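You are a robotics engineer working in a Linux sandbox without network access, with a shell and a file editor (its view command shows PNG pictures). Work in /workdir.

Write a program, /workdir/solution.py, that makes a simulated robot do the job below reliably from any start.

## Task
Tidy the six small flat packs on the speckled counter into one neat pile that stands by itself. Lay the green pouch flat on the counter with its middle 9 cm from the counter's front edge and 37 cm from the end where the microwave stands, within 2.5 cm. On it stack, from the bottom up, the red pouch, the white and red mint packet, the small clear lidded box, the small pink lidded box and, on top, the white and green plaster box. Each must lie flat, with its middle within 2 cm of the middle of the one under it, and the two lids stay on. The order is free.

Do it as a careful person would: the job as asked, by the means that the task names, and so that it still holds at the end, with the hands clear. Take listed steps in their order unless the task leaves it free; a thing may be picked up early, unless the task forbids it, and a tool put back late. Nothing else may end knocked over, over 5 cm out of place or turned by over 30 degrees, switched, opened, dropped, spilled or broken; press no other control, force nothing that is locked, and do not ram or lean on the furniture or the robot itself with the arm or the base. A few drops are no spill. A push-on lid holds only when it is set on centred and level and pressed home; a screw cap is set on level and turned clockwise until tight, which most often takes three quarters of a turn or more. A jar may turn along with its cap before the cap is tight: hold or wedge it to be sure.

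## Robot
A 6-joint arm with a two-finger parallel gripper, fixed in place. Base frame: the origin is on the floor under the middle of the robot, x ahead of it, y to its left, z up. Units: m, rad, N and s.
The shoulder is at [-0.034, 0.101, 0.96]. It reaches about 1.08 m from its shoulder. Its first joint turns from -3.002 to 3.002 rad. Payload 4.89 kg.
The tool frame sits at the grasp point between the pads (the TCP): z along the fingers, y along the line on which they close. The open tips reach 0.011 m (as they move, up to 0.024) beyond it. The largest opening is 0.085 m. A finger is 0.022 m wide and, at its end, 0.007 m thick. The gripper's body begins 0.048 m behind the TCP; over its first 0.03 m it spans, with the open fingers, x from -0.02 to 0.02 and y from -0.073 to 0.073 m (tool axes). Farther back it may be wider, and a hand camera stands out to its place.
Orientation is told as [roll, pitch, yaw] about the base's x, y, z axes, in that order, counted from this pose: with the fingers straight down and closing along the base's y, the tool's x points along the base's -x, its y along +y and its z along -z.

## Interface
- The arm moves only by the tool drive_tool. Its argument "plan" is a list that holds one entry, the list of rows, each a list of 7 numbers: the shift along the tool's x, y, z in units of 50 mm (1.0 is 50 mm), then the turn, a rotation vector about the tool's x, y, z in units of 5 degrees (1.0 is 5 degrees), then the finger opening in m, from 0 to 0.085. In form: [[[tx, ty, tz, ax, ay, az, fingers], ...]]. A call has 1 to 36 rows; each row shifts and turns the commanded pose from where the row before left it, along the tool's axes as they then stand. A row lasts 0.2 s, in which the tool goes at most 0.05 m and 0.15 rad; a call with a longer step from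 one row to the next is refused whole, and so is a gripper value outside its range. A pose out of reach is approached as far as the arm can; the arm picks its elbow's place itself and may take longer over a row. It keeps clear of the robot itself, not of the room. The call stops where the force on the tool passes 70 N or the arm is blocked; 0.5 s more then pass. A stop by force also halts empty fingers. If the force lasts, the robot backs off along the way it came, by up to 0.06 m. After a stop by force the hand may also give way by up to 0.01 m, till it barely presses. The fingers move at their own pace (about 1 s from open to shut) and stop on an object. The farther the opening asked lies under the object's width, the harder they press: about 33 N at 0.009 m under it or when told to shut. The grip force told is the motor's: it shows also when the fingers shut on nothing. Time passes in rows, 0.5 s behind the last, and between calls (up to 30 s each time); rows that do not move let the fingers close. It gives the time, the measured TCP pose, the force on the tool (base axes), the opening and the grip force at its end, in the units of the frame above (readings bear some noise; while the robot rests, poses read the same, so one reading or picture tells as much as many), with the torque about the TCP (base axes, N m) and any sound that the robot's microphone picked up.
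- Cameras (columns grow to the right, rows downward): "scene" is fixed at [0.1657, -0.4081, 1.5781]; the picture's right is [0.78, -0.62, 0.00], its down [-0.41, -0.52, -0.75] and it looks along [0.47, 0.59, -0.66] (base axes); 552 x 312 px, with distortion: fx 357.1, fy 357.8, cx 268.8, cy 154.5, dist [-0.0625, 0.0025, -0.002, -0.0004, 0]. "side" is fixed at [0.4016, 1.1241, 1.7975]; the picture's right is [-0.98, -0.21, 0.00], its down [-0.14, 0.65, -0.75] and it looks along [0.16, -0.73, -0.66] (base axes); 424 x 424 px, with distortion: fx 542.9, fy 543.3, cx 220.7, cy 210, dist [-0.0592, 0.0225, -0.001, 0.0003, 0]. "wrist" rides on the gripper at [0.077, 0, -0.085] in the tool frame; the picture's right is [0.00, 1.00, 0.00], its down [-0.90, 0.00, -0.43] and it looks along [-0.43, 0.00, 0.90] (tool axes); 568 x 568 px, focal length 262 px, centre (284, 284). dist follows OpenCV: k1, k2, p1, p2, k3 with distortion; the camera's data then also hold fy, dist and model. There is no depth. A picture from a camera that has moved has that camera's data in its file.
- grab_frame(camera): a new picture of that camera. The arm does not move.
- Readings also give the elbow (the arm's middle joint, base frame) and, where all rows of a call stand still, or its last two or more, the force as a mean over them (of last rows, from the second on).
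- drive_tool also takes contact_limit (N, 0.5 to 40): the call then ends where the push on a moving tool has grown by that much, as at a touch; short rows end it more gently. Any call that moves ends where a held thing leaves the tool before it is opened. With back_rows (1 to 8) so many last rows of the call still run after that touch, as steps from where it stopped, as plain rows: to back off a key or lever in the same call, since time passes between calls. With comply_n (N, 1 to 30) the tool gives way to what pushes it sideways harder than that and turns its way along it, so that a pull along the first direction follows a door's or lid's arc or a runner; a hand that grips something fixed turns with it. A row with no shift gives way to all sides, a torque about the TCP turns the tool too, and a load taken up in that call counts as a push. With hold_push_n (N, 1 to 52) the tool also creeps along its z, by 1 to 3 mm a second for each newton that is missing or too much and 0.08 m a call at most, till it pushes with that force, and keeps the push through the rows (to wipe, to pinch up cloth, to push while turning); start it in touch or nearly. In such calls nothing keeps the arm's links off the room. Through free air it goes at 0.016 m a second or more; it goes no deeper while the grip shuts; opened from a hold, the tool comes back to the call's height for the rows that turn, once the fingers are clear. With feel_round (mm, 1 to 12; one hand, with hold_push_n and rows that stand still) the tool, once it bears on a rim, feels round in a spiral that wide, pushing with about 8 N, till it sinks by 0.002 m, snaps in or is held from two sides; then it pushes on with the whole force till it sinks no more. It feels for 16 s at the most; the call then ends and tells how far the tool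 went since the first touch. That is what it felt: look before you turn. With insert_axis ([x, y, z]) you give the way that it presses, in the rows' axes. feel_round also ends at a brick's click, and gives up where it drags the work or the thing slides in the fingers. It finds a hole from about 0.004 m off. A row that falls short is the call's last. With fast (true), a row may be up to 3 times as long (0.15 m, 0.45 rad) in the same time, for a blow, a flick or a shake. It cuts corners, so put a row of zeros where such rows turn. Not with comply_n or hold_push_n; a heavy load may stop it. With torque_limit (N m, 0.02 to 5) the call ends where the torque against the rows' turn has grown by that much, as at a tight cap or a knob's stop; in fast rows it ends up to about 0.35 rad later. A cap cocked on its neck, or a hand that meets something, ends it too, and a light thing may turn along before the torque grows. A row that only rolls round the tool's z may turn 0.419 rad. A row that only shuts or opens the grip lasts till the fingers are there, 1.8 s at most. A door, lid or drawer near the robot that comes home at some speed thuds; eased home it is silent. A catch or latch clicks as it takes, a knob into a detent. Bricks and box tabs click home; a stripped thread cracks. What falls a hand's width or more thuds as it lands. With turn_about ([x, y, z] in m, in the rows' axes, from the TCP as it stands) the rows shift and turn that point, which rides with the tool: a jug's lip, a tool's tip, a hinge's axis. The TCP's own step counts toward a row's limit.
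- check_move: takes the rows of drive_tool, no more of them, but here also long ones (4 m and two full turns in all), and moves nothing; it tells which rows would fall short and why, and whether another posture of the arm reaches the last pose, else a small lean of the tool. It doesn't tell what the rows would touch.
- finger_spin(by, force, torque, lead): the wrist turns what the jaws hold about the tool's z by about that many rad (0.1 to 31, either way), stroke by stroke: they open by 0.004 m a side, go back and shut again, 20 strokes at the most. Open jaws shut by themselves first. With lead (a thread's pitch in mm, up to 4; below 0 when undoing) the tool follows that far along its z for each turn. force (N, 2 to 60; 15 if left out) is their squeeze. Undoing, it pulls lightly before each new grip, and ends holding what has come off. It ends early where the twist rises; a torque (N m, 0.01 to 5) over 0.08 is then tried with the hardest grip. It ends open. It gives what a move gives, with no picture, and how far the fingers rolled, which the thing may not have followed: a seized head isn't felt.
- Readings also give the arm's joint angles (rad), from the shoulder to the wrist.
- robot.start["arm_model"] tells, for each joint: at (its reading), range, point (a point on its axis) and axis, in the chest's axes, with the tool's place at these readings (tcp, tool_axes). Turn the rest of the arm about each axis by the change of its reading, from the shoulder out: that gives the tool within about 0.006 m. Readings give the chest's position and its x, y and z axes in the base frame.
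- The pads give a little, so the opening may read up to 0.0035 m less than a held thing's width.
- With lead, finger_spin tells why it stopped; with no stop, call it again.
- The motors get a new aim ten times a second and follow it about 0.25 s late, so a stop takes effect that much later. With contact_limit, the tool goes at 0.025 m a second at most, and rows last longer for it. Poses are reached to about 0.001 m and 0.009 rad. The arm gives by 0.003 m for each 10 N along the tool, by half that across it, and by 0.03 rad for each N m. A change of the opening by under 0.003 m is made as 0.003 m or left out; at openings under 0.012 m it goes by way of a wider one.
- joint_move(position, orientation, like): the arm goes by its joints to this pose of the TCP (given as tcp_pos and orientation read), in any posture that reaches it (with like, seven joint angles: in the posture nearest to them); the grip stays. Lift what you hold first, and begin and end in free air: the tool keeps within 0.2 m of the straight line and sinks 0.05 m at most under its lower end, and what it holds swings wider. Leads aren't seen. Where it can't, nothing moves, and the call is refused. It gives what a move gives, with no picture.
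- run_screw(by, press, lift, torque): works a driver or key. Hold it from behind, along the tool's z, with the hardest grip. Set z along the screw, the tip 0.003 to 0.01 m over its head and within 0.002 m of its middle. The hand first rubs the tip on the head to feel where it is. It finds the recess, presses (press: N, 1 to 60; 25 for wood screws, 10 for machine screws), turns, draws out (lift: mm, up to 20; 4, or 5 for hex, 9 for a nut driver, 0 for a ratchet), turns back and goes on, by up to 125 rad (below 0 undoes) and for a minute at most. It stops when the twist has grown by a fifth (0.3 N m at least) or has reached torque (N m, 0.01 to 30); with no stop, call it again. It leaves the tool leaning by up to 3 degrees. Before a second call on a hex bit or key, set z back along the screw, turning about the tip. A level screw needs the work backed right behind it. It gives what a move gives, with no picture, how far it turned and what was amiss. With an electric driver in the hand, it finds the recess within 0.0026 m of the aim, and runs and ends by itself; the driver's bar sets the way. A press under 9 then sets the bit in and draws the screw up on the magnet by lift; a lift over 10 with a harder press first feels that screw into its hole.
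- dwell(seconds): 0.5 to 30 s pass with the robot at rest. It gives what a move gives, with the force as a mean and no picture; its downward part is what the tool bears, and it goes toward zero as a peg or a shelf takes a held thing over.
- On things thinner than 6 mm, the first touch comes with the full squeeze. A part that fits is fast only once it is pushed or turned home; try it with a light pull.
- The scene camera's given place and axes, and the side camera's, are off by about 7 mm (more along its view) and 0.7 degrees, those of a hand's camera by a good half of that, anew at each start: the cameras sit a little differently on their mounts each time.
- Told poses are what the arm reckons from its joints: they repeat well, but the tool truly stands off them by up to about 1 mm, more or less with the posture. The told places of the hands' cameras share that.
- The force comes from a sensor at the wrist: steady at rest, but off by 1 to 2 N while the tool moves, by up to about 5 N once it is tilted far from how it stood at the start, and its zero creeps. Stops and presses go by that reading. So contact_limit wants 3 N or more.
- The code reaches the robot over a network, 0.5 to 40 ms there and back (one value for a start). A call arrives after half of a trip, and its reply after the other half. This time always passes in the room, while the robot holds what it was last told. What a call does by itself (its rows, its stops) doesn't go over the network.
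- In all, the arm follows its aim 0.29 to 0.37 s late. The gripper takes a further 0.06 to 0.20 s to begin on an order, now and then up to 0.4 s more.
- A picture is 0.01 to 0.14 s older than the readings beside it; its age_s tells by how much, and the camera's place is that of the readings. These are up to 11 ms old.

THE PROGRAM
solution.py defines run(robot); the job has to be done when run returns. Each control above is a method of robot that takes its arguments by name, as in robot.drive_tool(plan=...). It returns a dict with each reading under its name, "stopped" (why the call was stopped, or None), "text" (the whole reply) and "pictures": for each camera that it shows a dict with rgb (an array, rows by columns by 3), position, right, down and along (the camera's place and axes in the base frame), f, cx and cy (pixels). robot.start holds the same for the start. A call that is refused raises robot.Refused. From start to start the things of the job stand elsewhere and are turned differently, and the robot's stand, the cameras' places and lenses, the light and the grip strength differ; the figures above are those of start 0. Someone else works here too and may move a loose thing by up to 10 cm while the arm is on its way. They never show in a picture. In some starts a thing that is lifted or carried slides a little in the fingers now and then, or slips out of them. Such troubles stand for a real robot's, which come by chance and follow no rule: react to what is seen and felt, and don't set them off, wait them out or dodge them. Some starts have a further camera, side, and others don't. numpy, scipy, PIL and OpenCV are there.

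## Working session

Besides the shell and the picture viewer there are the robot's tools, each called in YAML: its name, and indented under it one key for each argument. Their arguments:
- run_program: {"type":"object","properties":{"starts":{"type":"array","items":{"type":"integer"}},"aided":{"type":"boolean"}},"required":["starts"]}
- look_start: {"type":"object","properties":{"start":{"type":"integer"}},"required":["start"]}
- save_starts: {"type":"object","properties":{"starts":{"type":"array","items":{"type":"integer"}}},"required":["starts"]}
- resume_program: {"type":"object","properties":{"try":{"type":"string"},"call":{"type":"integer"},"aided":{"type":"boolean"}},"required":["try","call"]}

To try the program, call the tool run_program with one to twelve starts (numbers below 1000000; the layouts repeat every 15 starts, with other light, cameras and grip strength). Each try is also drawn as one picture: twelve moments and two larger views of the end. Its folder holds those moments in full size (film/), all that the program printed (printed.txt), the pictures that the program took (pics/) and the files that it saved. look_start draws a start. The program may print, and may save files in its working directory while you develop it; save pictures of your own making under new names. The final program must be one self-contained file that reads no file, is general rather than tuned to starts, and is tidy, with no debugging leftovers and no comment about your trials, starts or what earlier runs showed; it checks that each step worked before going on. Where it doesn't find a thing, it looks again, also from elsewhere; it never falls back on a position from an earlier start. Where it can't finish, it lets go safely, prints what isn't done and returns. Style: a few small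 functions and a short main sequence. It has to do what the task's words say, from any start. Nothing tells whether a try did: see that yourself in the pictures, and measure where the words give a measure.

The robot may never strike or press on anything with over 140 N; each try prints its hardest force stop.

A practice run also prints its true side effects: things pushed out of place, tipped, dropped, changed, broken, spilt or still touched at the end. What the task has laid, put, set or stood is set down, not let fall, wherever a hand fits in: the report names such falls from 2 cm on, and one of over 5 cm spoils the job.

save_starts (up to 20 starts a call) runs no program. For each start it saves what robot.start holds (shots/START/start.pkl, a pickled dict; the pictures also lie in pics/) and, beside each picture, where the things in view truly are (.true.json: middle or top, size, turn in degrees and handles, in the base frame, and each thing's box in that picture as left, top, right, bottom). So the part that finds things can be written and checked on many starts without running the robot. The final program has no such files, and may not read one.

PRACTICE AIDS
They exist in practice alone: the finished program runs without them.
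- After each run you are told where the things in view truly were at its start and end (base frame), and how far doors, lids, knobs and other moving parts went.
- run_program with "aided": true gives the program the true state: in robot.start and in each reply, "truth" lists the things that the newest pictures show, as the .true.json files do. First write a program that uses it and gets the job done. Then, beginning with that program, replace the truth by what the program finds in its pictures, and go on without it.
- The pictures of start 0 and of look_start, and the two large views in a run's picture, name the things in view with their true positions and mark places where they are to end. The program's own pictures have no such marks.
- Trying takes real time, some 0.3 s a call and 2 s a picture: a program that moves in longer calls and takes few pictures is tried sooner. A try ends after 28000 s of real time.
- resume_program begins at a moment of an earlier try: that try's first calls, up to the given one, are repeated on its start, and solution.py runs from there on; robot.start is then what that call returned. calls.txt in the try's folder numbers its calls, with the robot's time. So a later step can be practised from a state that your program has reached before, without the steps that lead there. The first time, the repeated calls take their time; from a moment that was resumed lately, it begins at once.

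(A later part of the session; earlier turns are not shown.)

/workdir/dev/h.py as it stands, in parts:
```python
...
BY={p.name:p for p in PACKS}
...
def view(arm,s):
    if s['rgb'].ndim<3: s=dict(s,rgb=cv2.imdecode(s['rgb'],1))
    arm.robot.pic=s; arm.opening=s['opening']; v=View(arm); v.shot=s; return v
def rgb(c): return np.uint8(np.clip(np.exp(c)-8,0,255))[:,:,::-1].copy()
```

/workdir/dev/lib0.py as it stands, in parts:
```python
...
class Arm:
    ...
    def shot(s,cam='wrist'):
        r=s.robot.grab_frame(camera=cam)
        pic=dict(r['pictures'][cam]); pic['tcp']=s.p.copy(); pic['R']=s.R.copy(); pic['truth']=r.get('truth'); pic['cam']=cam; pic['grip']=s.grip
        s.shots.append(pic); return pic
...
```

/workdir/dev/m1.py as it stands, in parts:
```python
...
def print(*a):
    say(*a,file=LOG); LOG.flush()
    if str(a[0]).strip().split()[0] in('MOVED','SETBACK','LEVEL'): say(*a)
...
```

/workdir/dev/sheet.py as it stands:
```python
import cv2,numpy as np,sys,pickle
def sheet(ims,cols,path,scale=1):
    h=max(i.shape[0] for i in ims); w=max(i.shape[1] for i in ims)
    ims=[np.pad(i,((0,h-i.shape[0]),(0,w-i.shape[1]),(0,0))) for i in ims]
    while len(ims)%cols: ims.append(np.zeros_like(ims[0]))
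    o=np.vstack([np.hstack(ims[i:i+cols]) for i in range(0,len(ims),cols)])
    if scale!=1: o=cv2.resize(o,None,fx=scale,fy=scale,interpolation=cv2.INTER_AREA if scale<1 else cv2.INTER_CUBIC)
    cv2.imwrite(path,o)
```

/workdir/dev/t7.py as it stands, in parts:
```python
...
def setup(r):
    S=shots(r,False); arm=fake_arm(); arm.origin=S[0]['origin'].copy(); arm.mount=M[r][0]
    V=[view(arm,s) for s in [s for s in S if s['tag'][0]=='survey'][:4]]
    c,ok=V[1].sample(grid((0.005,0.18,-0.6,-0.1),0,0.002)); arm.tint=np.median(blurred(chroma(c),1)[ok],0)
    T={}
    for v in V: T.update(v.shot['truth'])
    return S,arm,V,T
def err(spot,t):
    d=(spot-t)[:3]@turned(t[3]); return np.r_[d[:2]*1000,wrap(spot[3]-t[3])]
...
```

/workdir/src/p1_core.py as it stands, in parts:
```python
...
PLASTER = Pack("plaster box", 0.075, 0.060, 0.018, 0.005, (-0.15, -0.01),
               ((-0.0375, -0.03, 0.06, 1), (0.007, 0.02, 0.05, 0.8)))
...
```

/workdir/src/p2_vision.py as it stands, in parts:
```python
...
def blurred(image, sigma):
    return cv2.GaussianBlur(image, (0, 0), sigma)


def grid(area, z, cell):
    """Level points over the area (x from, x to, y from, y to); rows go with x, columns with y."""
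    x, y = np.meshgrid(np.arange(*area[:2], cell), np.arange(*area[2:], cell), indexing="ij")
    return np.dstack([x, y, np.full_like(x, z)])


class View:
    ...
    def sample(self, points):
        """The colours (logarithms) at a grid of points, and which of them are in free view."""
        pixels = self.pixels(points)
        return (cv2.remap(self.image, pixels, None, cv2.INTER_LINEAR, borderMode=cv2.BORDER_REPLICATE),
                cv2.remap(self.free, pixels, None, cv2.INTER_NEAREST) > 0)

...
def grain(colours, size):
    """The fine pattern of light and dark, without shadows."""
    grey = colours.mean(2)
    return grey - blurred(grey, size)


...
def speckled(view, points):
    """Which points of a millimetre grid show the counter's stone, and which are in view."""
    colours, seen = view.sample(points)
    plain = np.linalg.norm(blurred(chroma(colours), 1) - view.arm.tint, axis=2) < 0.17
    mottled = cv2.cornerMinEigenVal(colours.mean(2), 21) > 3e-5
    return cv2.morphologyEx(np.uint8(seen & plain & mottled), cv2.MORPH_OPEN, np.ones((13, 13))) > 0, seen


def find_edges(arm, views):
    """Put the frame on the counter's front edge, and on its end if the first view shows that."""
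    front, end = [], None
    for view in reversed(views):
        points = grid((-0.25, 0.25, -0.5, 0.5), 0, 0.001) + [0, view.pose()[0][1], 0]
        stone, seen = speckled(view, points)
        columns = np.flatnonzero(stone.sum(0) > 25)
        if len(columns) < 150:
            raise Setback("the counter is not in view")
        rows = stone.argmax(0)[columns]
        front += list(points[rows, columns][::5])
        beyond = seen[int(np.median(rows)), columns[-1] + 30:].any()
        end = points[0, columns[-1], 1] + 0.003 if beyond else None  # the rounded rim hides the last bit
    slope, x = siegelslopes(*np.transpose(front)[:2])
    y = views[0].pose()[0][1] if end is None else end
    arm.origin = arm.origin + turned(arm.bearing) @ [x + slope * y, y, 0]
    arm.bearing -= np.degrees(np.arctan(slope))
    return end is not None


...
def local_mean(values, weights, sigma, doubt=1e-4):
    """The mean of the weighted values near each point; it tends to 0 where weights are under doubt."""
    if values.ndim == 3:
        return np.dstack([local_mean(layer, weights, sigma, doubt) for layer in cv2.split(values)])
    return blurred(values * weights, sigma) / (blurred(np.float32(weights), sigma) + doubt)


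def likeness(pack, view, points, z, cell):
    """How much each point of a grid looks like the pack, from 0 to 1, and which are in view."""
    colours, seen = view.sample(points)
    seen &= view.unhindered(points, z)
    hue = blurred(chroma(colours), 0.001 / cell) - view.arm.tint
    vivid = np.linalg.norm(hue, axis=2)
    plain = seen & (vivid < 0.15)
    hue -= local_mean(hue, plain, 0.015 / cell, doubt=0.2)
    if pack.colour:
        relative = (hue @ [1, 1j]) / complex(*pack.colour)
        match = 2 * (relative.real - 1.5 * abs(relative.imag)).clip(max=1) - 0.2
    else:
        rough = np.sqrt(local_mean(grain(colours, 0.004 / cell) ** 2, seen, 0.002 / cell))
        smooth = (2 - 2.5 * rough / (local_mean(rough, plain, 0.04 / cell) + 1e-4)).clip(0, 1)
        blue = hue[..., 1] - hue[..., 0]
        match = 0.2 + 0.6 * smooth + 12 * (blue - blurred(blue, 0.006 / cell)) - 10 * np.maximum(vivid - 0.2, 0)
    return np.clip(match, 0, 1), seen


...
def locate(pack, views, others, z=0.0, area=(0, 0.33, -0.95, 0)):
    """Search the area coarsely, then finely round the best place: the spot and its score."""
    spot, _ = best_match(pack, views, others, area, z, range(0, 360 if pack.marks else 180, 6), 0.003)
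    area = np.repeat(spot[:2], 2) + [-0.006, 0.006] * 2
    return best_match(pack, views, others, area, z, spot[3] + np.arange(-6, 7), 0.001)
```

```bash
cd /workdir && cat src/p3_plan.py && cat dev/m1.py
```

```text
# ---------------------------------------------------------------- planning

Carry = namedtuple("Carry", "hover opening span grip squeeze way place")
Slide = namedtuple("Slide", "hover opening start end")


def lane(stance):
    """A stance high over the counter's front edge, where the hand can travel and turn freely."""
    return np.r_[0.02, stance[1], 0.17, stance[3:]]


def carry_way(pack, spot, goal, spots):
    """Spots through which a held pack goes: low over the counter, and up only beside the goal."""
    front = min(spot[0], max(goal[0], PILE[0]))
    floor = [s[2] + p.height for p, s in spots.items()
             if p != pack and np.linalg.norm((s - goal)[:2]) > 0.03
             and min(spot[1], goal[1]) - 0.15 < s[1] < max(spot[1], goal[1]) + 0.15]
    low = max(spot[2] + 0.015, *(top + 0.008 for top in floor), 0)
    high = max(low, goal[2] + 0.015)
    if abs(spot[1] - goal[1]) < 0.13:
        low = high
    beside = np.clip(spot[1], goal[1] - 0.13, goal[1] + 0.13)
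    return np.array([[spot[0], spot[1], low, spot[3]], [front, spot[1], low, spot[3]],
                     [front, spot[1], low, goal[3]], [front, beside, low, goal[3]],
                     [front, beside, high, goal[3]], [goal[0], goal[1], high, goal[3]], goal])


def grasps(pack, spot):
    """Ways to pinch a pack, the plainest first: its outline along the hand, heading, lean, offset."""
    outlines = [(pack, 0), (pack._replace(length=pack.width, width=pack.length), 90)]
    leans = (5, 15) if pack.height < 0.01 else (5, 15, 25)
    ways = [(lean + 1000 * back + abs(heading) / 10 + turn / 2, outline, heading, lean, back)
            for (outline, turn), lean, back in product(outlines, leans, (0, 0.008, 0.016, 0.024))
            for heading in wrap(spot[3] + turn) + np.array([-180, 0, 180])
            if outline.width < OPEN - 0.005 and abs(heading) < 110 and back < outline.length / 4]
    return [way[1:] for way in sorted(ways)]


def plan_carry(arm, pack, spot, goal, spots):
    """The first grasp with which the pack gets from its spot to the goal without touching anything."""
    boxes = obstacles(spots, but=pack)
    for (outline, heading, lean, back), play in product(grasps(pack, spot), (0.02, 0.012)):
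        def holding(at, squeeze=pack.squeeze):
            tips = at[:3] + turned(at[3]) @ [-back, 0, max(0.001, pack.height - 0.015)]
            return tips_at(tips, at[3], lean, outline.width - squeeze)

        start, opening = np.r_[spot[:3], heading], min(outline.width + play, OPEN)
        grip, place = holding(start, 0), holding(goal)
        hover = backed_off(grip, 0.06)
        if arm.clearance([grip], opening, boxes) < MARGIN:
            continue
        way = carry_way(pack, start, goal, spots)
        stances = [holding(at) for at in way]
        if (arm.clearance([lane(hover), hover, grip], opening, boxes) > MARGIN
                and arm.clearance([place, backed_off(place, 0.06)], opening, boxes) > MARGIN
                and arm.clearance([grip, *stances], outline.width, boxes) > MARGIN
                and gap(pack_balls(outline, between([start, *way])), boxes) > MARGIN / 2):
            return Carry(hover, opening, outline.width, grip, holding(start), stances[:-1], place)
    return None


def presses(arm, pack, spot, boxes):
    """Ways in which two fingertips can press on a pack, the plainest first: (opening, stance)."""
    ways = product((0, 20, -20, 40, -40, 60, -60), (10, 20, 30, 40, 48, 55), (0, 0.008, 0.016, 0.024),
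                   (pack.width - 0.02, 0.02))
    found = []
    for heading, lean, back, opening in sorted(ways, key=lambda w: abs(w[0]) / 2 + w[1] + 1000 * (w[2] - w[3])):
        tips = np.array([[-back, side * (opening / 2 + 0.004), 0] for side in (-1, 1)])
        on_top = (abs(tips @ turned(spot[3] - heading)) < pack.half - [0.006, 0.005, 0]).all()
        start = tips_at(spot[:3] + turned(heading) @ [-back, 0, pack.height], heading, lean, opening)
        hover = backed_off(start, 0.05)
        if on_top and all(arm.clearance(way, opening, boxes) > MARGIN
                          for way in ([start], [lane(hover), hover, start])):
            found.append((opening, start))
    return found[:12]


def plan_slide(arm, pack, spot, goal, spots):
    """The shortest slide after which the pack can be carried, even if it lags behind the fingers."""
    boxes = obstacles(spots, but=pack)
    room = min(MARGIN, gap(pack_balls(pack, spot[None]), boxes) - 0.001)
    starts = presses(arm, pack, spot, boxes)
    shifts = np.array(list(product(np.arange(-0.21, 0.07, 0.03), np.arange(-0.12, 0.13, 0.03), [0],
                                   (0, 25, -25, 50, -50))))
    for shift in shifts[np.argsort(np.hypot(shifts[:, 0], 1.5 * shifts[:, 1]) + abs(shifts[:, 3]) / 300)]:
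        end = spot + shift
        if not (starts and 0.055 < end[0] < max(spot[0], 0.12) and end[1] < -0.04
                and gap(pack_balls(pack, between([spot, end])), boxes) > room
                and all(plan_carry(arm, pack, at, goal, spots) for at in (spot + 0.7 * shift, end))):
            continue
        for opening, start in starts:
            stop = np.r_[end[:3] + turned(shift[3]) @ (start - np.r_[spot, 0])[:3], start[3] + shift[3], start[4]]
            leave = backed_off(stop, 0.05)
            if arm.clearance([start, stop, leave, lane(leave)], opening, boxes) > MARGIN:
                return Slide(backed_off(start, 0.05), opening, start, stop)
    return None

import pickle
np.set_printoptions(precision=4,suppress=True,linewidth=200)
SHOTS=[]
LOG=open('log.txt','w'); say=print
def print(*a):
    say(*a,file=LOG); LOG.flush()
    if str(a[0]).strip().split()[0] in('MOVED','SETBACK','LEVEL'): say(*a)
def truth_spots(things,origin):
    out={}
    for t in things:
        if 'size' not in t or 'centre' not in t: continue
        c=np.array(t['centre'])-origin; n=t['name']
        pack={'kelp pouch':GREEN,'chilli pouch':RED,'mint packet':MINT,'plaster box':PLASTER}.get(n)
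        if pack: out[pack]=np.r_[c[:2],max(0,round(c[2]-pack.height/2-0.0002,3)),wrap(t['yaw']+90)]
        if n=='food box lid':
            pack=CLEAR if t['size'][0]>0.088 else PINK
            out[pack]=np.r_[c[:2],max(0,round(c[2]+0.004-pack.height,3)),wrap(t['yaw'])]
        if t.get('tilt',0)>2: print('   TILT',t)
    return out
def things(r):
    t=r['truth']; return t['things'] if isinstance(t,dict) else t
def look(arm,spots,tag):
    arm.drive([[0.]*6+[arm.opening]])
    r=arm.robot.grab_frame(camera='wrist'); seen=truth_spots(things(r),arm.origin)
    pic=dict(r['pictures']['wrist']); pic['rgb']=cv2.imencode('.png',pic['rgb'])[1]
    pic.update(tag=tag,stance=arm.stance,opening=arm.reading['grip_width'],origin=arm.origin,truth={p.name:s for p,s in seen.items()},things=things(r),tcp=arm.reading['tcp_pos'],ori=arm.reading['orientation'])
    SHOTS.append(pic)
    for p,s in seen.items():
        if p in spots and tag[0] not in('placed','slid') and not(tag[0].startswith('held') and tag[1]==p.name) and np.linalg.norm((spots[p]-s)[:2])>0.004: print('   MOVED',p.name,spots[p],s,tag,arm.reading['t'])
        if not(tag[0].startswith('held') and tag[1]==p.name): spots[p]=s
    return seen
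def travel(arm,target,opening,spots):
    if abs(opening-arm.opening)>0.001: arm.opening=opening
    here=arm.stance
    near=np.linalg.norm((here-target)[:3])<0.03
    if arm.clearance([here,target],opening,obstacles(spots))>(0.002 if near else 0.02): arm.go(target)
    else: arm.go(lane(here),lane(target),target)
    arm.set_fingers(opening)
def survey(arm,spots):
    for y in (-0.15,-0.37,-0.58,-0.76):
        travel(arm,np.array([0.05,y,0.2,0,25]),OPEN,spots); look(arm,spots,('survey',))
def slide(arm,plan):
    arm.go(backed_off(plan.start,0.006),touch=8)
    if arm.move(shifted(plan.start,z=-0.005),step=0.0008,touch=4): raise Setback('no touch')
    depth=arm.stance[2]-plan.start[2]
    arm.go(shifted(plan.start,z=depth-0.0012))
    print('   press depth',round(depth,4),arm.reading['force'])
    arm.go(shifted(plan.end,z=depth-0.0012),step=0.005,touch=12)
    print('   slid',arm.reading['force'])
    arm.go(shifted(plan.end,z=0.005),backed_off(plan.end,0.05))
def carry(arm,pack,plan,spots):
    arm.go(backed_off(plan.grip,pack.height*0.5+0.008),touch=8)
    arm.go(plan.grip,step=0.003,touch=5); arm.move(plan.grip)
    print('   at grip',(arm.stance-plan.grip),arm.reading['force'])
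    arm.set_fingers(plan.span); rd=lambda:(arm.reading['t'],arm.reading['grip_width'],arm.reading['grip_force'],arm.reading['force'][2]); R=[rd()]
    arm.opening=plan.span-pack.squeeze; arm.move(plan.squeeze); R.append(rd())
    for k in range(4 if pack.squeeze>0.006 else 1): arm.drive([[0.]*6+[arm.opening]]); R.append(rd())
    print('   settle',R)
    print('   gripped',arm.reading['grip_width'],arm.reading['grip_force'],arm.reading['force'])
    if not arm.holds(plan.span): raise Setback('no grip')
    for i,st in enumerate(plan.way):
        if np.abs((st-arm.stance)*[1,1,1,.002,.002]).max()<0.002: continue
        arm.go(st,step=0.02 if i else 0.005); print('    leg',i,arm.reading['t'],arm.reading['grip_width'],arm.reading['grip_force'])
        if not arm.holds(plan.span): raise Setback('lost')
        if i in(0,3,len(plan.way)-1):
            s=look(arm,spots,('held' if i==0 else 'held1' if i==3 else 'held2',pack.name)).get(pack)
            if s is not None: print('   in hand',((s[:3]-arm.stance[:3])@turned(arm.stance[3])*1000).round(1),round(wrap(s[3]-arm.stance[3]),1),arm.reading['grip_width'],arm.reading['grip_force'])
    if arm.move(shifted(plan.place,z=-0.005),step=0.001,touch=4): raise Setback('no touch')
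    print('   set down',(arm.stance-plan.place),arm.reading['force'],arm.reading['stopped'][:60])
    arm.set_fingers(plan.opening)
    arm.go(backed_off(plan.place,0.06),step=0.015)
def run(robot):
    arm=Arm(robot); spots={}
    p=truth_spots(things(robot.start),np.array([0,0,.85]))[PINK]
    arm.origin=np.array([p[0]-0.082,p[1]+0.8,0.85])
    try:
        s=shifted(arm.stance,z=0.03); s[3:]=0,20
        arm.go(s); look(arm,spots,('first',)); arm.go(shifted(s,y=0.05)); look(arm,spots,('second',))
        y=arm.stance[1]
        while True:
            arm.go(np.array([0.06,y,0.25,0,0])); look(arm,spots,('walk',))
            if y>-0.2: break
            y+=0.25
        arm.go(np.array([0.07,-0.15,0.2,0,0])); look(arm,spots,('corner',))
        arm.go(np.array([0.03,-0.15,0.14,-70,10])); look(arm,spots,('turn',))
        arm.go(np.array([0.03,-0.25,0.14,70,10])); look(arm,spots,('turn',))
        survey(arm,spots)
        level=0; z=0
        for attempt in range(13):
            if level==6: break
            pack=PACKS[level]; goal=np.r_[PILE,sum(p.height for p in PACKS[:level]),0]
            try:
                for again in range(3):
                    spot=spots[pack]
                    plan=plan_carry(arm,pack,spot,goal,spots) or plan_slide(arm,pack,spot,goal,spots)
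                    print(pack.name,spot,type(plan).__name__,plan and plan.hover,'t',arm.reading['t'])
                    travel(arm,plan.hover,plan.opening,spots)
                    if again and np.linalg.norm((spot-old)[:2])<0.004: break
                    old=spot
                    look(arm,spots,('hover',pack.name))
                if isinstance(plan,Slide):
                    slide(arm,plan); look(arm,spots,('slid',pack.name)); print('   lag',spots[pack]-spot-(plan.end-plan.start)[:4])
                else:
                    carry(arm,pack,plan,spots); look(arm,spots,('placed',pack.name)); print('   placed',spots[pack]-goal)
                    if np.linalg.norm((spots[pack]-goal)[:3])<0.008: level+=1
            except Setback as e:
                print('SETBACK',e,arm.reading['text'].split('\n')[0],arm.stance,arm.reading['grip_width'])
                arm.set_fingers(OPEN); arm.move(backed_off(arm.stance,0.05)); look(arm,spots,('setback',pack.name)); survey(arm,spots)
        travel(arm,np.array([0.03,-0.37,0.2,0,25]),OPEN,spots); look(arm,spots,('end',))
        print('LEVEL',level)
    finally:
        pickle.dump(SHOTS,open('shots.pkl','wb'))
```

```bash
cd /workdir && cat dev/data.py dev/h.py dev/t12.py dev/t7.py dev/t9.py; ls runs
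```

```text
import glob,pickle,cv2,numpy as np,sys
sys.path.insert(0,'/workdir/dev')
from sheet import sheet
RUNS=sorted(glob.glob('/workdir/runs/01[12]_start*'),key=lambda p:int(p.split('start')[1]))
def shots(run,decode=True):
    S=pickle.load(open(run+'/shots.pkl','rb'))
    if int(run.split('/')[-1][:3])<=12:
        for s in S:
            s['origin']=s['origin']-[0.012,0,0]; s['stance'][0]+=0.012; s['truth']={k:v+[0.012,0,0,0] for k,v in s['truth'].items()}
    if decode:
        for s in S: s['rgb']=cv2.imdecode(s['rgb'],1)
    return S
import sys,time; sys.path.insert(0,'/workdir/dev')
from data import *
exec(open('/workdir/src/p1_core.py').read()+open('/workdir/src/p2_vision.py').read())
np.set_printoptions(precision=3,suppress=True,linewidth=200)
BY={p.name:p for p in PACKS}
class FakeRobot:
    start={'orientation':[0,0,0]}
    def grab_frame(self,camera): return {'pictures':{'wrist':self.pic}}
def fake_arm():
    a=Arm(FakeRobot()); a.set_fingers=lambda o:None; return a
def view(arm,s):
    if s['rgb'].ndim<3: s=dict(s,rgb=cv2.imdecode(s['rgb'],1))
    arm.robot.pic=s; arm.opening=s['opening']; v=View(arm); v.shot=s; return v
def rgb(c): return np.uint8(np.clip(np.exp(c)-8,0,255))[:,:,::-1].copy()
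from h import *
M=pickle.load(open('mounts.pkl','rb')); ims=[]
for r in RUNS:
    S=shots(r,False); arm=fake_arm(); o=S[0]['origin']
    st=lambda e:f"{'E' if e else '-'}{((arm.origin-o)*1000).round()}{arm.bearing:5.1f}"
    a,b=view(arm,S[0]),view(arm,S[1]); find_level(arm,a,b); line=f'{r[-7:]} {arm.tint.round(2)} '+st(0)
    line+=' | '+st(find_edges(arm,[b]))
    v=b; stone,seen=speckled(v,grid((-0.2,0.25,-0.5,0.5),0,0.001)+[0,v.pose()[0][1],0]); ims.append(np.uint8(np.dstack([stone*255,seen*100,stone*255]))[::3,::3])
    for s in [s for s in S[:12] if s['tag'][0]=='walk']:
        v=view(arm,s); line+=' | '+st(find_edges(arm,[v]))
    stone,seen=speckled(v,grid((-0.2,0.25,-0.5,0.5),0,0.001)+[0,v.pose()[0][1],0]); ims.append(np.uint8(np.dstack([stone*255,seen*100,stone*255]))[::3,::3])
    if r in M:
        arm.mount,arm.origin[2]=M[r]
        v=view(arm,[s for s in S if s['tag'][0]=='corner'][0]); line+=' || '+st(find_edges(arm,[v]))
        stone,seen=speckled(v,grid((-0.2,0.25,-0.5,0.5),0,0.001)+[0,v.pose()[0][1],0]); ims.append(np.uint8(np.dstack([stone*255,seen*100,stone*255]))[::3,::3])
    import re; print(re.sub(r'\.(?=[ \]])','',re.sub(r' +',' ',line)))
sheet(ims,6,'../v/a.png')
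from h import *
M=pickle.load(open('mounts.pkl','rb'))
def setup(r):
    S=shots(r,False); arm=fake_arm(); arm.origin=S[0]['origin'].copy(); arm.mount=M[r][0]
    V=[view(arm,s) for s in [s for s in S if s['tag'][0]=='survey'][:4]]
    c,ok=V[1].sample(grid((0.005,0.18,-0.6,-0.1),0,0.002)); arm.tint=np.median(blurred(chroma(c),1)[ok],0)
    T={}
    for v in V: T.update(v.shot['truth'])
    return S,arm,V,T
def err(spot,t):
    d=(spot-t)[:3]@turned(t[3]); return np.r_[d[:2]*1000,wrap(spot[3]-t[3])]
if __name__=='__main__':
  for r in RUNS:
    if r not in M: continue
    t0=time.time(); S,arm,V,T=setup(r); line=r[-7:]
    found={}
    for p in (GREEN,RED,PINK,MINT,PLASTER,CLEAR):
        spot,sc=locate(p,V,found); found[p]=spot; e=err(spot,T[p.name]); line+=f" | {sc:.2f} {e[0]:5.1f}{e[1]:5.1f}{e[2]:4.0f}"
    line+=' || '+' '.join(f'{locate(p,V,{**found,p._replace(name=1):found[p]})[1]:.2f}' for p in found); print(line,round(time.time()-t0,1))
from t7 import *
kind=sys.argv[1]; res={p:[] for p in PACKS}
for r in RUNS:
    if r not in M: continue
    S,arm,V,T=setup(r); T={BY[k]:v for k,v in T.items()}
    if kind=='hover':
        spot,sc=locate(PLASTER,V,T); print(r[-7:],round(sc,2),err(spot,T[PLASTER]))
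    for s in S:
        for k,v in s['truth'].items(): T[BY[k]]=v
        if s['tag'][0]!=kind: continue
        p=BY[s['tag'][1]]; t=T[p]; v=view(arm,s)
        spot,sc=locate(p,[v],T,t[2],np.repeat(t[:2],2)+[-0.11,0.11]*2); res[p].append(np.r_[sc,err(spot,t),s['stance'][4]])
for p,L in res.items():
    L=np.array(L); print(p.name,len(L),'mean',L.mean(0),'sd',L.std(0),'min',L.min(0),'max',L.max(0))
    if p is CLEAR: print(L[:,:4].T.round(2))
    else:
        for l in L:
            if l[0]<0.5 or abs(l[1:4]).max()>2.5: print('     ',l)
002_start0
003_start0
004_start13
005_start1
006_start4
007_start1
008_start4
009_start1
010_start4
011_start0
011_start2
011_start3
011_start4
011_start5
011_start6
012_start10
012_start11
012_start12
012_start13
012_start14
012_start16
012_start7
012_start8
012_start9
```

```bash
cd /workdir && python - <<'E'
s=open('src/p2_vision.py').read()
old=s[s.index("    mottled = cv2.cornerMin"):s.index("def find_edges")]
new='''    mottled = cv2.cornerMinEigenVal(blurred(colours.mean(2), 1), 21) > 2.5e-4
    stone = cv2.morphologyEx(np.uint8(seen & plain & mottled), cv2.MORPH_OPEN, np.ones((13, 13)))
    patches = cv2.connectedComponents(stone)[1]
    return patches == 1 + np.bincount(patches.ravel(), minlength=2)[1:].argmax(), seen


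'''
open('src/p2_vision.py','w').write(s.replace(old,new))
E
cd dev && python t12.py
```

```text
_start0 [ 0.18 -0.19] -[ 14 -135 2] 0.0 | E[-15 -5 2] 0.3 | E[ 2 -5 2] 0.3 || E[ 1 -1 0] 0.3
_start2 [ 0.12 -0.2 ] -[ 35 -853 0] 0.0 | -[ -14 -804 0] -0.2 | -[ 2 -804 0] -0.2 | -[ 2 -554 0] -0.2 | -[ 2 -304 0] -0.2 | E[4 3 0] -0.2 || E[2 1 0] -0.2
_start3 [ 0.12 -0.16] -[ 18 -184 3] 0.0 | E[-21 5 3] -0.3 | E[-2 4 3] -0.3 || E[3 1 1] -0.3
_start4 [ 0.11 -0.14] -[ 58 -653 1] 0.0 | -[ -7 -603 1] 0.0 | -[ -1 -603 1] 0.0 | -[ -0 -354 1] 0.0 | E[-0 4 1] 0.0 || E[2 0 0] 0.0
_start5 [ 0.07 -0.14] -[ 46 -633 -1] 0.0 | -[ -9 -583 -1] 0.5 | -[ 3 -583 -1] 0.5 | -[ 2 -333 -1] 0.5 | E[ 2 2 -1] 0.5 || E[ 1 -1 -1] 0.0
_start6 [ 0.1 -0.14] -[ 1 -161 4] 0.0 | E[-22 4 4] -0.3 | E[1 3 4] -0.3 || E[ 2 1 -0] -0.2
_start7 [ 0.11 -0.18] -[ 60 -545 1] 0.0 | -[ -0 -494 1] -0.3 | -[ 8 -494 1] -0.3 | E[10 -6 1] -0.3
_start8 [ 0.12 -0.18] -[ 32 -877 2] 0.0 | -[ -15 -826 2] -0.1 | -[ 0 -826 2] -0.1 | -[ 1 -576 2] -0.1 | -[ 1 -326 2] -0.1 | E[1 3 2] -0.1 || E[ 2 -1 1] -0.1
_start9 [ 0.11 -0.13] -[ 28 -894 3] 0.0 | -[ -15 -845 3] 0.0 | -[ -3 -845 3] -0.2 | -[ -3 -595 3] -0.2 | -[ -2 -344 3] -0.1 | E[-2 2 3] -0.1 || E[ 1 -0 0] -0.1
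start10 [ 0.11 -0.17] -[ 75 -460 1] 0.0 | -[ -3 -410 1] 0.0 | -[ -5 -410 1] 0.0 | E[-6 -2 1] 0.0 || E[ 1 1 -1] 0.0
start11 [ 0.11 -0.16] -[ 30 -397 5] 0.0 | E[-15 -3 5] 0.0 | -[ 2 -347 5] 0.0 | E[2 0 5] 0.0 || E[ 0 1 -0] 0.0
start12 [ 0.12 -0.18] -[ 64 -692 2] 0.0 | -[ -2 -641 2] -0.3 | -[ 2 -642 2] -0.3 | -[ 2 -391 2] -0.2 | E[ 2 -3 2] -0.2 || E[ 2 1 -0] -0.0
start13 [ 0.13 -0.2 ] -[ 45 -788 1] 0.0 | -[ -4 -738 1] -0.1 | -[ 4 -736 1] -0.1 | -[ 4 -487 1] -0.1 | E[ 5 -3 1] -0.1 | E[ 5 -0 1] -0.1 || E[ 2 -0 -0] -0.1
start14 [ 0.09 -0.16] -[ 58 -633 4] 0.0 | -[ -9 -584 4] -0.4 | -[ 0 -584 4] -0.4 | -[ -0 -333 4] -0.4 | E[2 4 4] -0.4 || E[ 2 1 -1] -0.2
start16 [ 0.15 -0.19] -[ 48 -431 -7] 0.0 | E[-4 1 -7] -0.4 | -[ 5 -381 -7] -0.4 | E[ 6 0 -7] -0.4 || E[ 2 2 -1] -0.1
```

View /workdir/v/a.png

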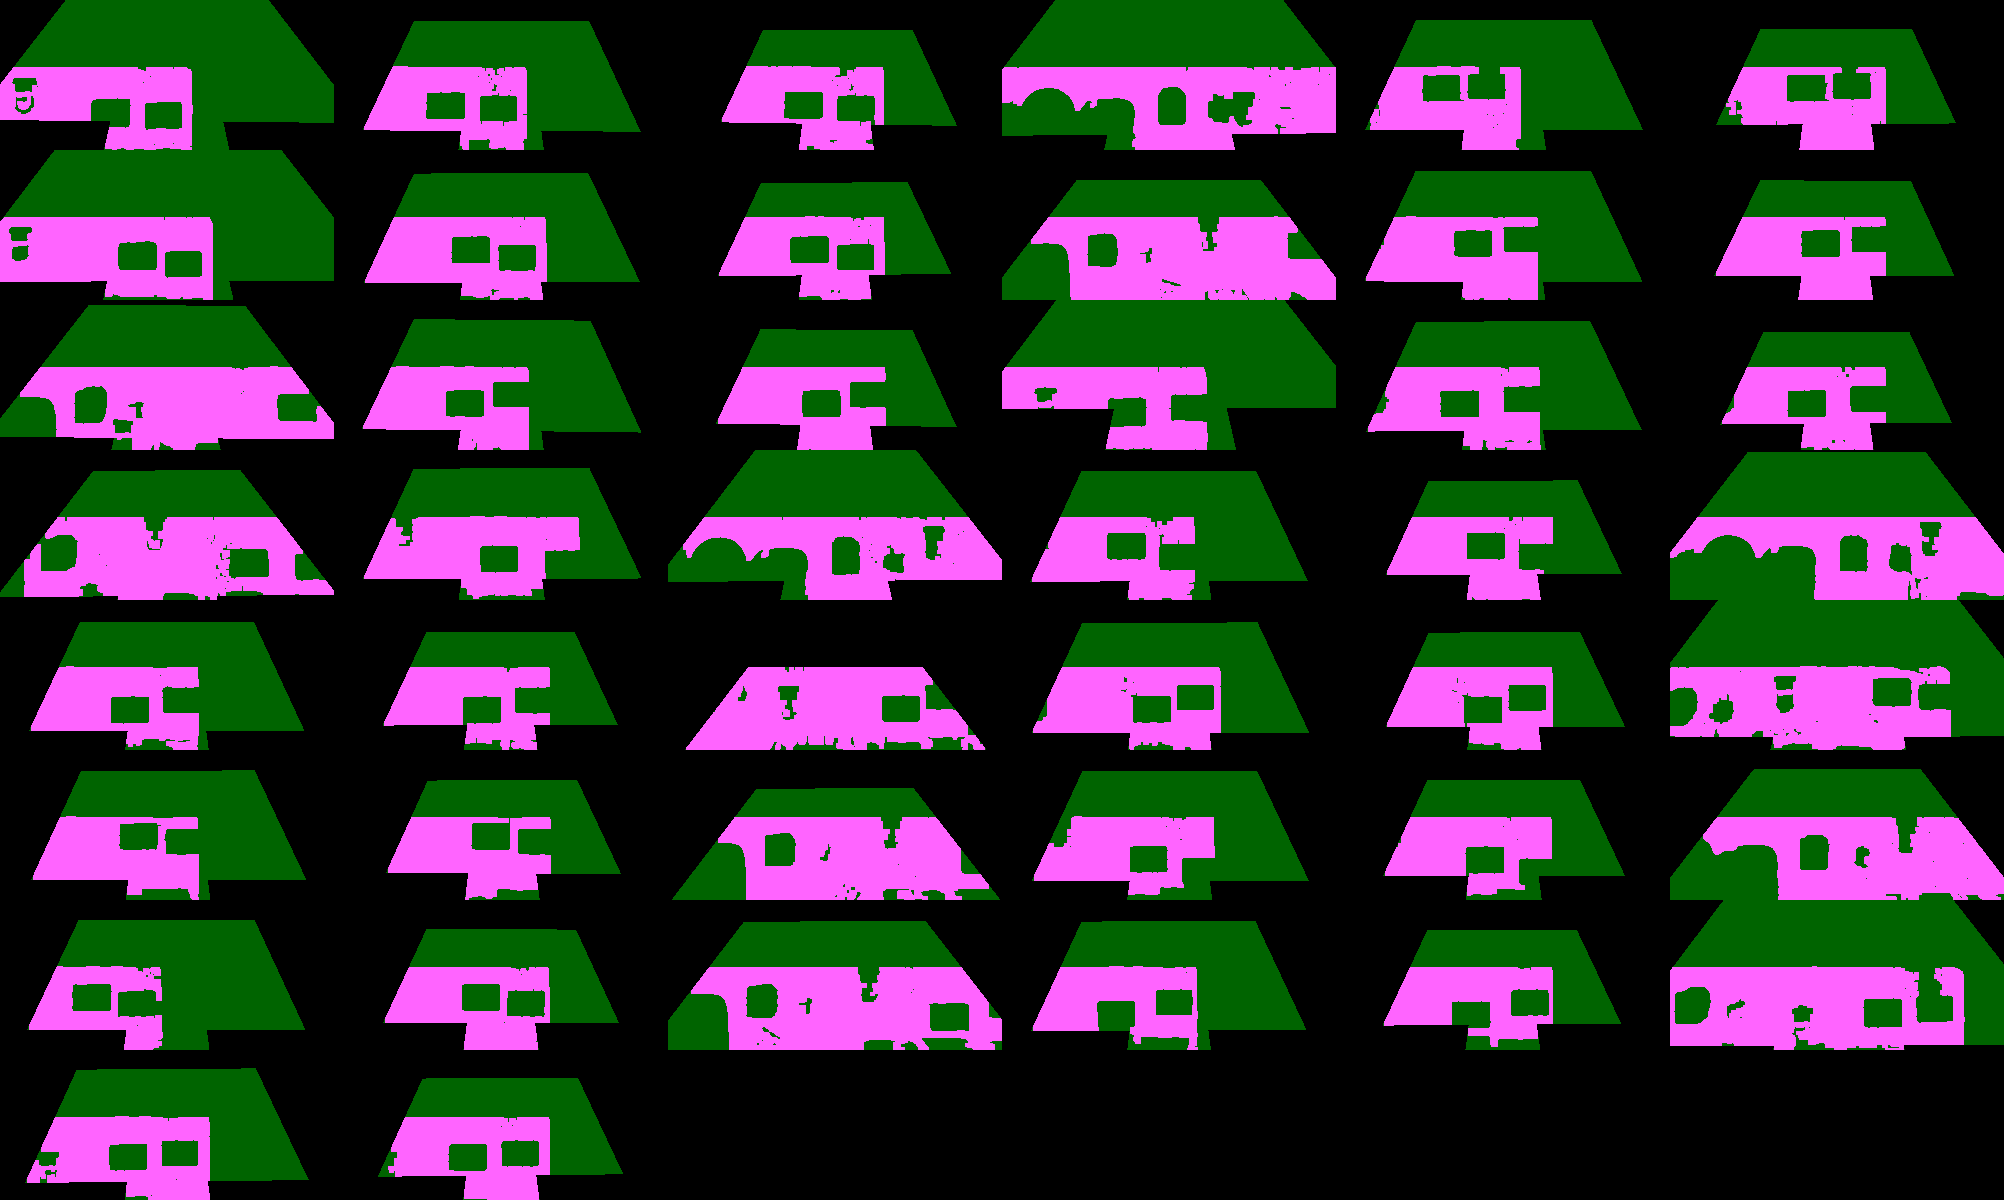

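```bash
cd /workdir/dev && (python t7.py > /tmp/t7.txt 2>&1 &) ; python t9.py hover; python t9.py placed; cat /tmp/t7.txt
```

```text
_start0 0.73 [ 0.707 -0.707  0.   ]
_start2 0.77 [-0.999  0.052  1.   ]
_start3 0.72 [-0.  0.  1.]
_start4 0.69 [-0.  0.  1.]
_start5 0.62 [-0.017  2.236  1.   ]
_start6 0.37 [-0.  0.  0.]
_start8 0.6 [0.982 0.191 0.   ]
_start9 0.81 [ 0. -0.  1.]
start10 0.59 [0.413 1.352 1.   ]
start11 0.61 [-0.686  1.237  1.   ]
start12 0.83 [ 0.602 -0.799  1.   ]
start13 0.8 [-0.  0.  1.]
start14 0.88 [-1.383  0.294  1.   ]
start16 0.61 [0.061 2.235 2.   ]
green pouch 22 mean [ 0.651 -0.955  0.182  0.091  6.591] sd [0.038 0.562 1.23  0.287 3.499] min [ 0.555 -2.    -3.     0.     5.   ] max [ 0.696 -0.     2.     1.    20.   ]
      [ 0.555 -1.    -3.     0.    20.   ]
red pouch 24 mean [ 0.774 -1.154  0.423  0.208  6.667] sd [0.027 0.839 1.038 0.406 3.436] min [ 0.729 -3.    -2.     0.     5.   ] max [ 0.84  1.    2.    1.   20.  ]
      [ 0.763 -3.     2.     1.     5.   ]
mint packet 19 mean [0.791 0.211 0.632 0.579 7.895] sd [0.092 0.614 0.666 0.815 6.138] min [ 0.604 -1.    -0.    -1.     5.   ] max [ 0.99  1.    2.    1.   30.  ]
clear box 14 mean [ 0.635  1.571  0.429 -0.286  5.   ] sd [0.038 0.821 0.495 0.881 0.   ] min [ 0.597  0.     0.    -1.     5.   ] max [0.757 3.    1.    1.    5.   ]
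[[ 0.63  0.63  0.6   0.64  0.61  0.6   0.65  0.65  0.76  0.62  0.64  0.62  0.62  0.62]
 [ 2.    0.    2.    2.    1.    2.    3.    2.    0.    1.    2.    2.    1.    2.  ]
 [ 0.    0.    1.    1.    1.    0.    0.    0.    0.    1.    1.    0.    0.    1.  ]
 [-1.    1.   -1.   -1.   -1.    1.    0.   -1.    1.   -1.   -1.    1.    0.   -1.  ]]
pink box 14 mean [0.991 0.286 0.    0.    5.   ] sd [0.005 0.881 0.535 0.    0.   ] min [ 0.977 -1.    -1.     0.     5.   ] max [0.999 2.    1.    0.    5.   ]
plaster box 24 mean [ 0.835  2.812  0.388  0.792 15.417] sd [ 0.214 13.215  0.768  0.815 12.903] min [ 0.333 -0.999 -0.982 -2.     5.   ] max [ 1.048 66.119  2.234  2.    55.   ]
      [ 0.44  66.119  0.54   1.    20.   ]
      [ 0.333  0.413  1.352  2.    40.   ]
green pouch 14 mean [ 0.693 -0.5    0.214  0.     5.   ] sd [0.021 0.732 0.41  0.    0.   ] min [ 0.625 -2.     0.     0.     5.   ] max [0.712 1.    1.    0.    5.   ]
red pouch 14 mean [ 0.788 -0.071  0.857 -0.143  5.   ] sd [0.014 0.457 0.742 0.35  0.   ] min [ 0.76 -1.    0.   -1.    5.  ] max [0.811 1.    2.    0.    5.   ]
mint packet 14 mean [0.857 0.143 0.214 0.857 5.714] sd [0.054 0.639 0.674 0.515 2.575] min [ 0.776 -1.    -1.    -1.     5.   ] max [ 0.98  1.    2.    1.   15.  ]
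clear box 14 mean [ 0.634 -1.143  0.     0.214  5.   ] sd [0.028 0.639 0.535 0.41  0.   ] min [ 0.611 -2.    -1.     0.     5.   ] max [0.724 0.    1.    1.    5.   ]
[[ 0.62  0.66  0.62  0.63  0.62  0.61  0.64  0.62  0.72  0.61  0.64  0.62  0.62  0.63]
 [-1.   -2.   -0.   -1.   -2.   -1.   -1.   -1.   -1.   -2.   -1.    0.   -2.   -1.  ]
 [ 0.    0.    1.    0.   -1.    0.    0.   -1.    0.    0.    0.    0.    0.    1.  ]
 [ 0.    0.    0.    0.    1.    1.    0.    1.    0.    0.    0.    0.    0.    0.  ]]
pink box 14 mean [ 0.954 -0.929 -0.214  0.     5.   ] sd [0.004 0.799 0.558 0.    0.   ] min [ 0.948 -2.    -1.     0.     5.   ] max [0.96 0.   1.   0.   5.  ]
plaster box 14 mean [ 0.798  0.571  0.286  0.714 10.   ] sd [0.333 0.979 0.881 0.7   8.238] min [ 0.1 -1.  -1.  -1.   5. ] max [ 1.032  2.     2.     1.    25.   ]
      [ 0.1  2.   1.  -1.  25. ]
      [ 0.214 -1.     1.     1.    25.   ]
      [ 0.225  2.     2.     1.    25.   ]
```

```bash
cd /workdir/dev && sleep 20; cat /tmp/t7.txt; cat > t14.py <<'E'
from t7 import *
ims=[]
for r in RUNS:
    if r not in M: continue
    S,arm,V,T=setup(r); T={BY[k]:v for k,v in T.items()}
    for s in S:
        for k,v in s['truth'].items(): T[BY[k]]=v
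        if s['tag'][0] not in('hover','placed') or s['tag'][1]!='plaster box': continue
        p=PLASTER; t=T[p]; v=view(arm,s)
        spot,sc=locate(p,[v],T,t[2],np.repeat(t[:2],2)+[-0.11,0.11]*2)
        if sc<0.5:
            print(r[-7:],s['tag'],sc,err(spot,t),s['stance'],t)
            pts=grid(np.repeat(t[:2],2)+[-0.14,0.14]*2,t[2]+p.height,0.001)
            m,seen=likeness(p,v,pts,t[2],0.001)
            ims+= [cv2.resize(v.shot['rgb'][:,:,::-1],(400,400)),cv2.resize(rgb(v.sample(pts)[0]),(400,400)),cv2.resize(np.uint8(np.dstack([m*255,m*255*seen,seen*80])),(400,400))]
sheet(ims,3,'../v/a.png')
E
python t14.py
```

```text
_start2 ('hover', 'plaster box') 0.4403284248578265 [66.119  0.54   1.   ] [ 0.111 -0.477  0.092 20.    20.   ] [ 0.133 -0.469  0.     3.   ]
_start6 ('placed', 'plaster box') 0.09984330413741177 [ 2.  1. -1.] [ 0.06  -0.37   0.174 -0.    25.   ] [ 0.093 -0.37   0.088  0.   ]
start10 ('hover', 'plaster box') 0.33251311314976056 [0.413 1.352 2.   ] [ 0.205 -0.585  0.093 20.    40.   ] [ 0.262 -0.563  0.    62.   ]
start11 ('placed', 'plaster box') 0.21411349876121713 [-1.  1.  1.] [ 0.059 -0.37   0.174 -0.    25.   ] [ 0.095 -0.37   0.088  0.   ]
start16 ('placed', 'plaster box') 0.22535036727034105 [2. 2. 1.] [ 0.06  -0.37   0.172 -0.    25.   ] [ 0.094 -0.37   0.088  0.   ]
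```

View /workdir/v/a.png

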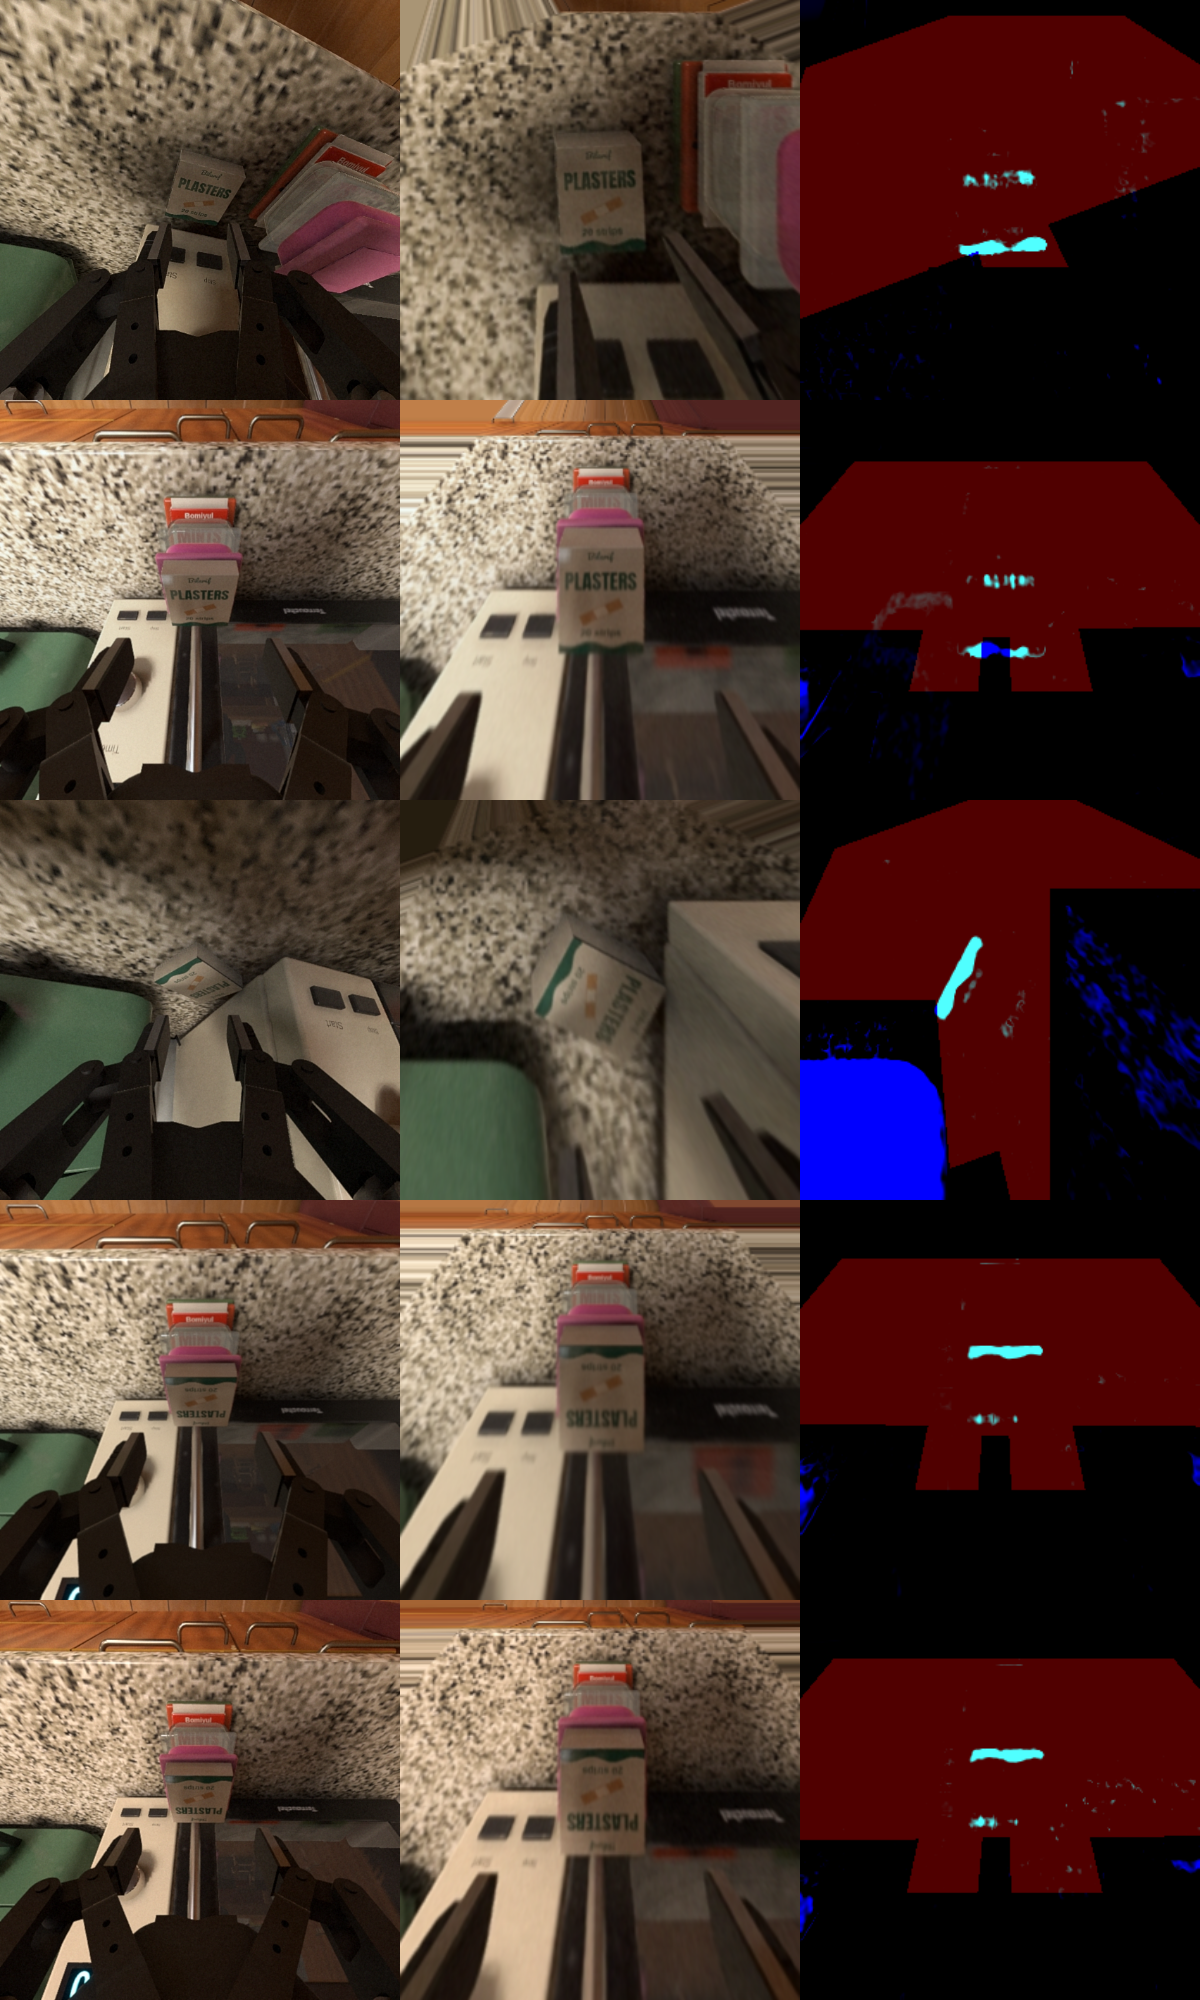

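```bash
cd /workdir/dev && cat /tmp/t7.txt; cp ../src/p2_vision.py /tmp/p2_old.py; python - <<'E'
s=open('/workdir/src/p2_vision.py').read()
s=s.replace("hue -= local_mean(hue, plain, 0.015 / cell, doubt=0.2)","hue -= local_mean(hue, plain & (grain(colours, 0.01 / cell) > 0), 0.015 / cell, doubt=0.05)")
open('/workdir/src/p2_vision.py','w').write(s)
E
(python t7.py > /tmp/t7b.txt 2>&1 &) ; python t9.py hover | tail -12; python t9.py placed | tail -12; sleep 45; cat /tmp/t7b.txt
```

```text
red pouch 24 mean [ 0.784 -1.117  0.403  0.125  6.667] sd [0.025 0.831 1.032 0.331 3.436] min [ 0.737 -3.    -2.     0.     5.   ] max [ 0.847  1.     2.     1.    20.   ]
      [ 0.776 -3.     2.     1.     5.   ]
mint packet 19 mean [0.816 0.158 0.737 0.895 7.895] sd [0.089 0.586 0.636 0.447 6.138] min [ 0.62 -1.   -0.   -1.    5.  ] max [ 1.002  1.     2.     1.    30.   ]
clear box 14 mean [ 0.637  1.571  0.357 -0.286  5.   ] sd [0.037 0.821 0.479 0.881 0.   ] min [ 0.6  0.   0.  -1.   5. ] max [0.756 3.    1.    1.    5.   ]
[[ 0.63  0.64  0.6   0.64  0.61  0.6   0.66  0.65  0.76  0.62  0.64  0.62  0.62  0.62]
 [ 2.    0.    2.    2.    1.    2.    3.    2.    0.    1.    2.    2.    1.    2.  ]
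 [ 0.    0.    1.    1.    1.    0.    0.    0.    0.    0.    1.    0.    0.    1.  ]
 [-1.    1.   -1.   -1.   -1.    0.   -1.   -1.    1.    1.   -1.    1.    0.   -1.  ]]
pink box 14 mean [0.992 0.214 0.143 0.    5.   ] sd [0.003 0.773 0.515 0.    0.   ] min [ 0.982 -1.    -1.     0.     5.   ] max [0.996 1.    1.    0.    5.   ]
plaster box 24 mean [ 0.825 -0.064  0.314  0.625 15.417] sd [ 0.209  0.703  0.755  0.857 12.903] min [ 0.322 -1.114 -0.982 -2.     5.   ] max [ 1.052  1.     2.234  2.    55.   ]
      [ 0.322  0.413  1.352  2.    40.   ]
      [ 0.44  -0.906 -0.423 -1.    55.   ]
red pouch 14 mean [ 0.795 -0.071  0.857 -0.143  5.   ] sd [0.015 0.457 0.742 0.35  0.   ] min [ 0.768 -1.     0.    -1.     5.   ] max [0.817 1.    2.    0.    5.   ]
mint packet 14 mean [0.878 0.143 0.286 0.857 5.714] sd [0.051 0.639 0.7   0.515 2.575] min [ 0.793 -1.    -1.    -1.     5.   ] max [ 0.991  1.     2.     1.    15.   ]
clear box 14 mean [ 0.635 -1.143  0.     0.214  5.   ] sd [0.029 0.639 0.535 0.41  0.   ] min [ 0.612 -2.    -1.     0.     5.   ] max [0.727 0.    1.    1.    5.   ]
[[ 0.63  0.66  0.62  0.63  0.62  0.61  0.64  0.63  0.73  0.61  0.65  0.62  0.62  0.63]
 [-1.   -2.   -0.   -1.   -2.   -1.   -1.   -1.   -1.   -2.   -1.    0.   -2.   -1.  ]
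 [ 0.    0.    1.    0.   -1.    0.    0.   -1.    0.    0.    0.    0.    0.    1.  ]
 [ 0.    0.    0.    0.    1.    1.    0.    1.    0.    0.    0.    0.    0.    0.  ]]
pink box 14 mean [ 0.954 -0.714 -0.214  0.     5.   ] sd [0.004 0.795 0.558 0.    0.   ] min [ 0.949 -2.    -1.     0.     5.   ] max [0.961 0.    1.    0.    5.   ]
plaster box 14 mean [ 0.828  0.571  0.214  0.643 10.   ] sd [0.281 0.904 0.86  0.895 8.238] min [ 0.244 -1.    -1.    -2.     5.   ] max [ 1.023  2.     2.     1.    25.   ]
      [ 0.244  1.     0.    -2.    25.   ]
      [ 0.338 -1.     1.     1.    25.   ]
      [ 0.335  2.     2.     1.    25.   ]
```

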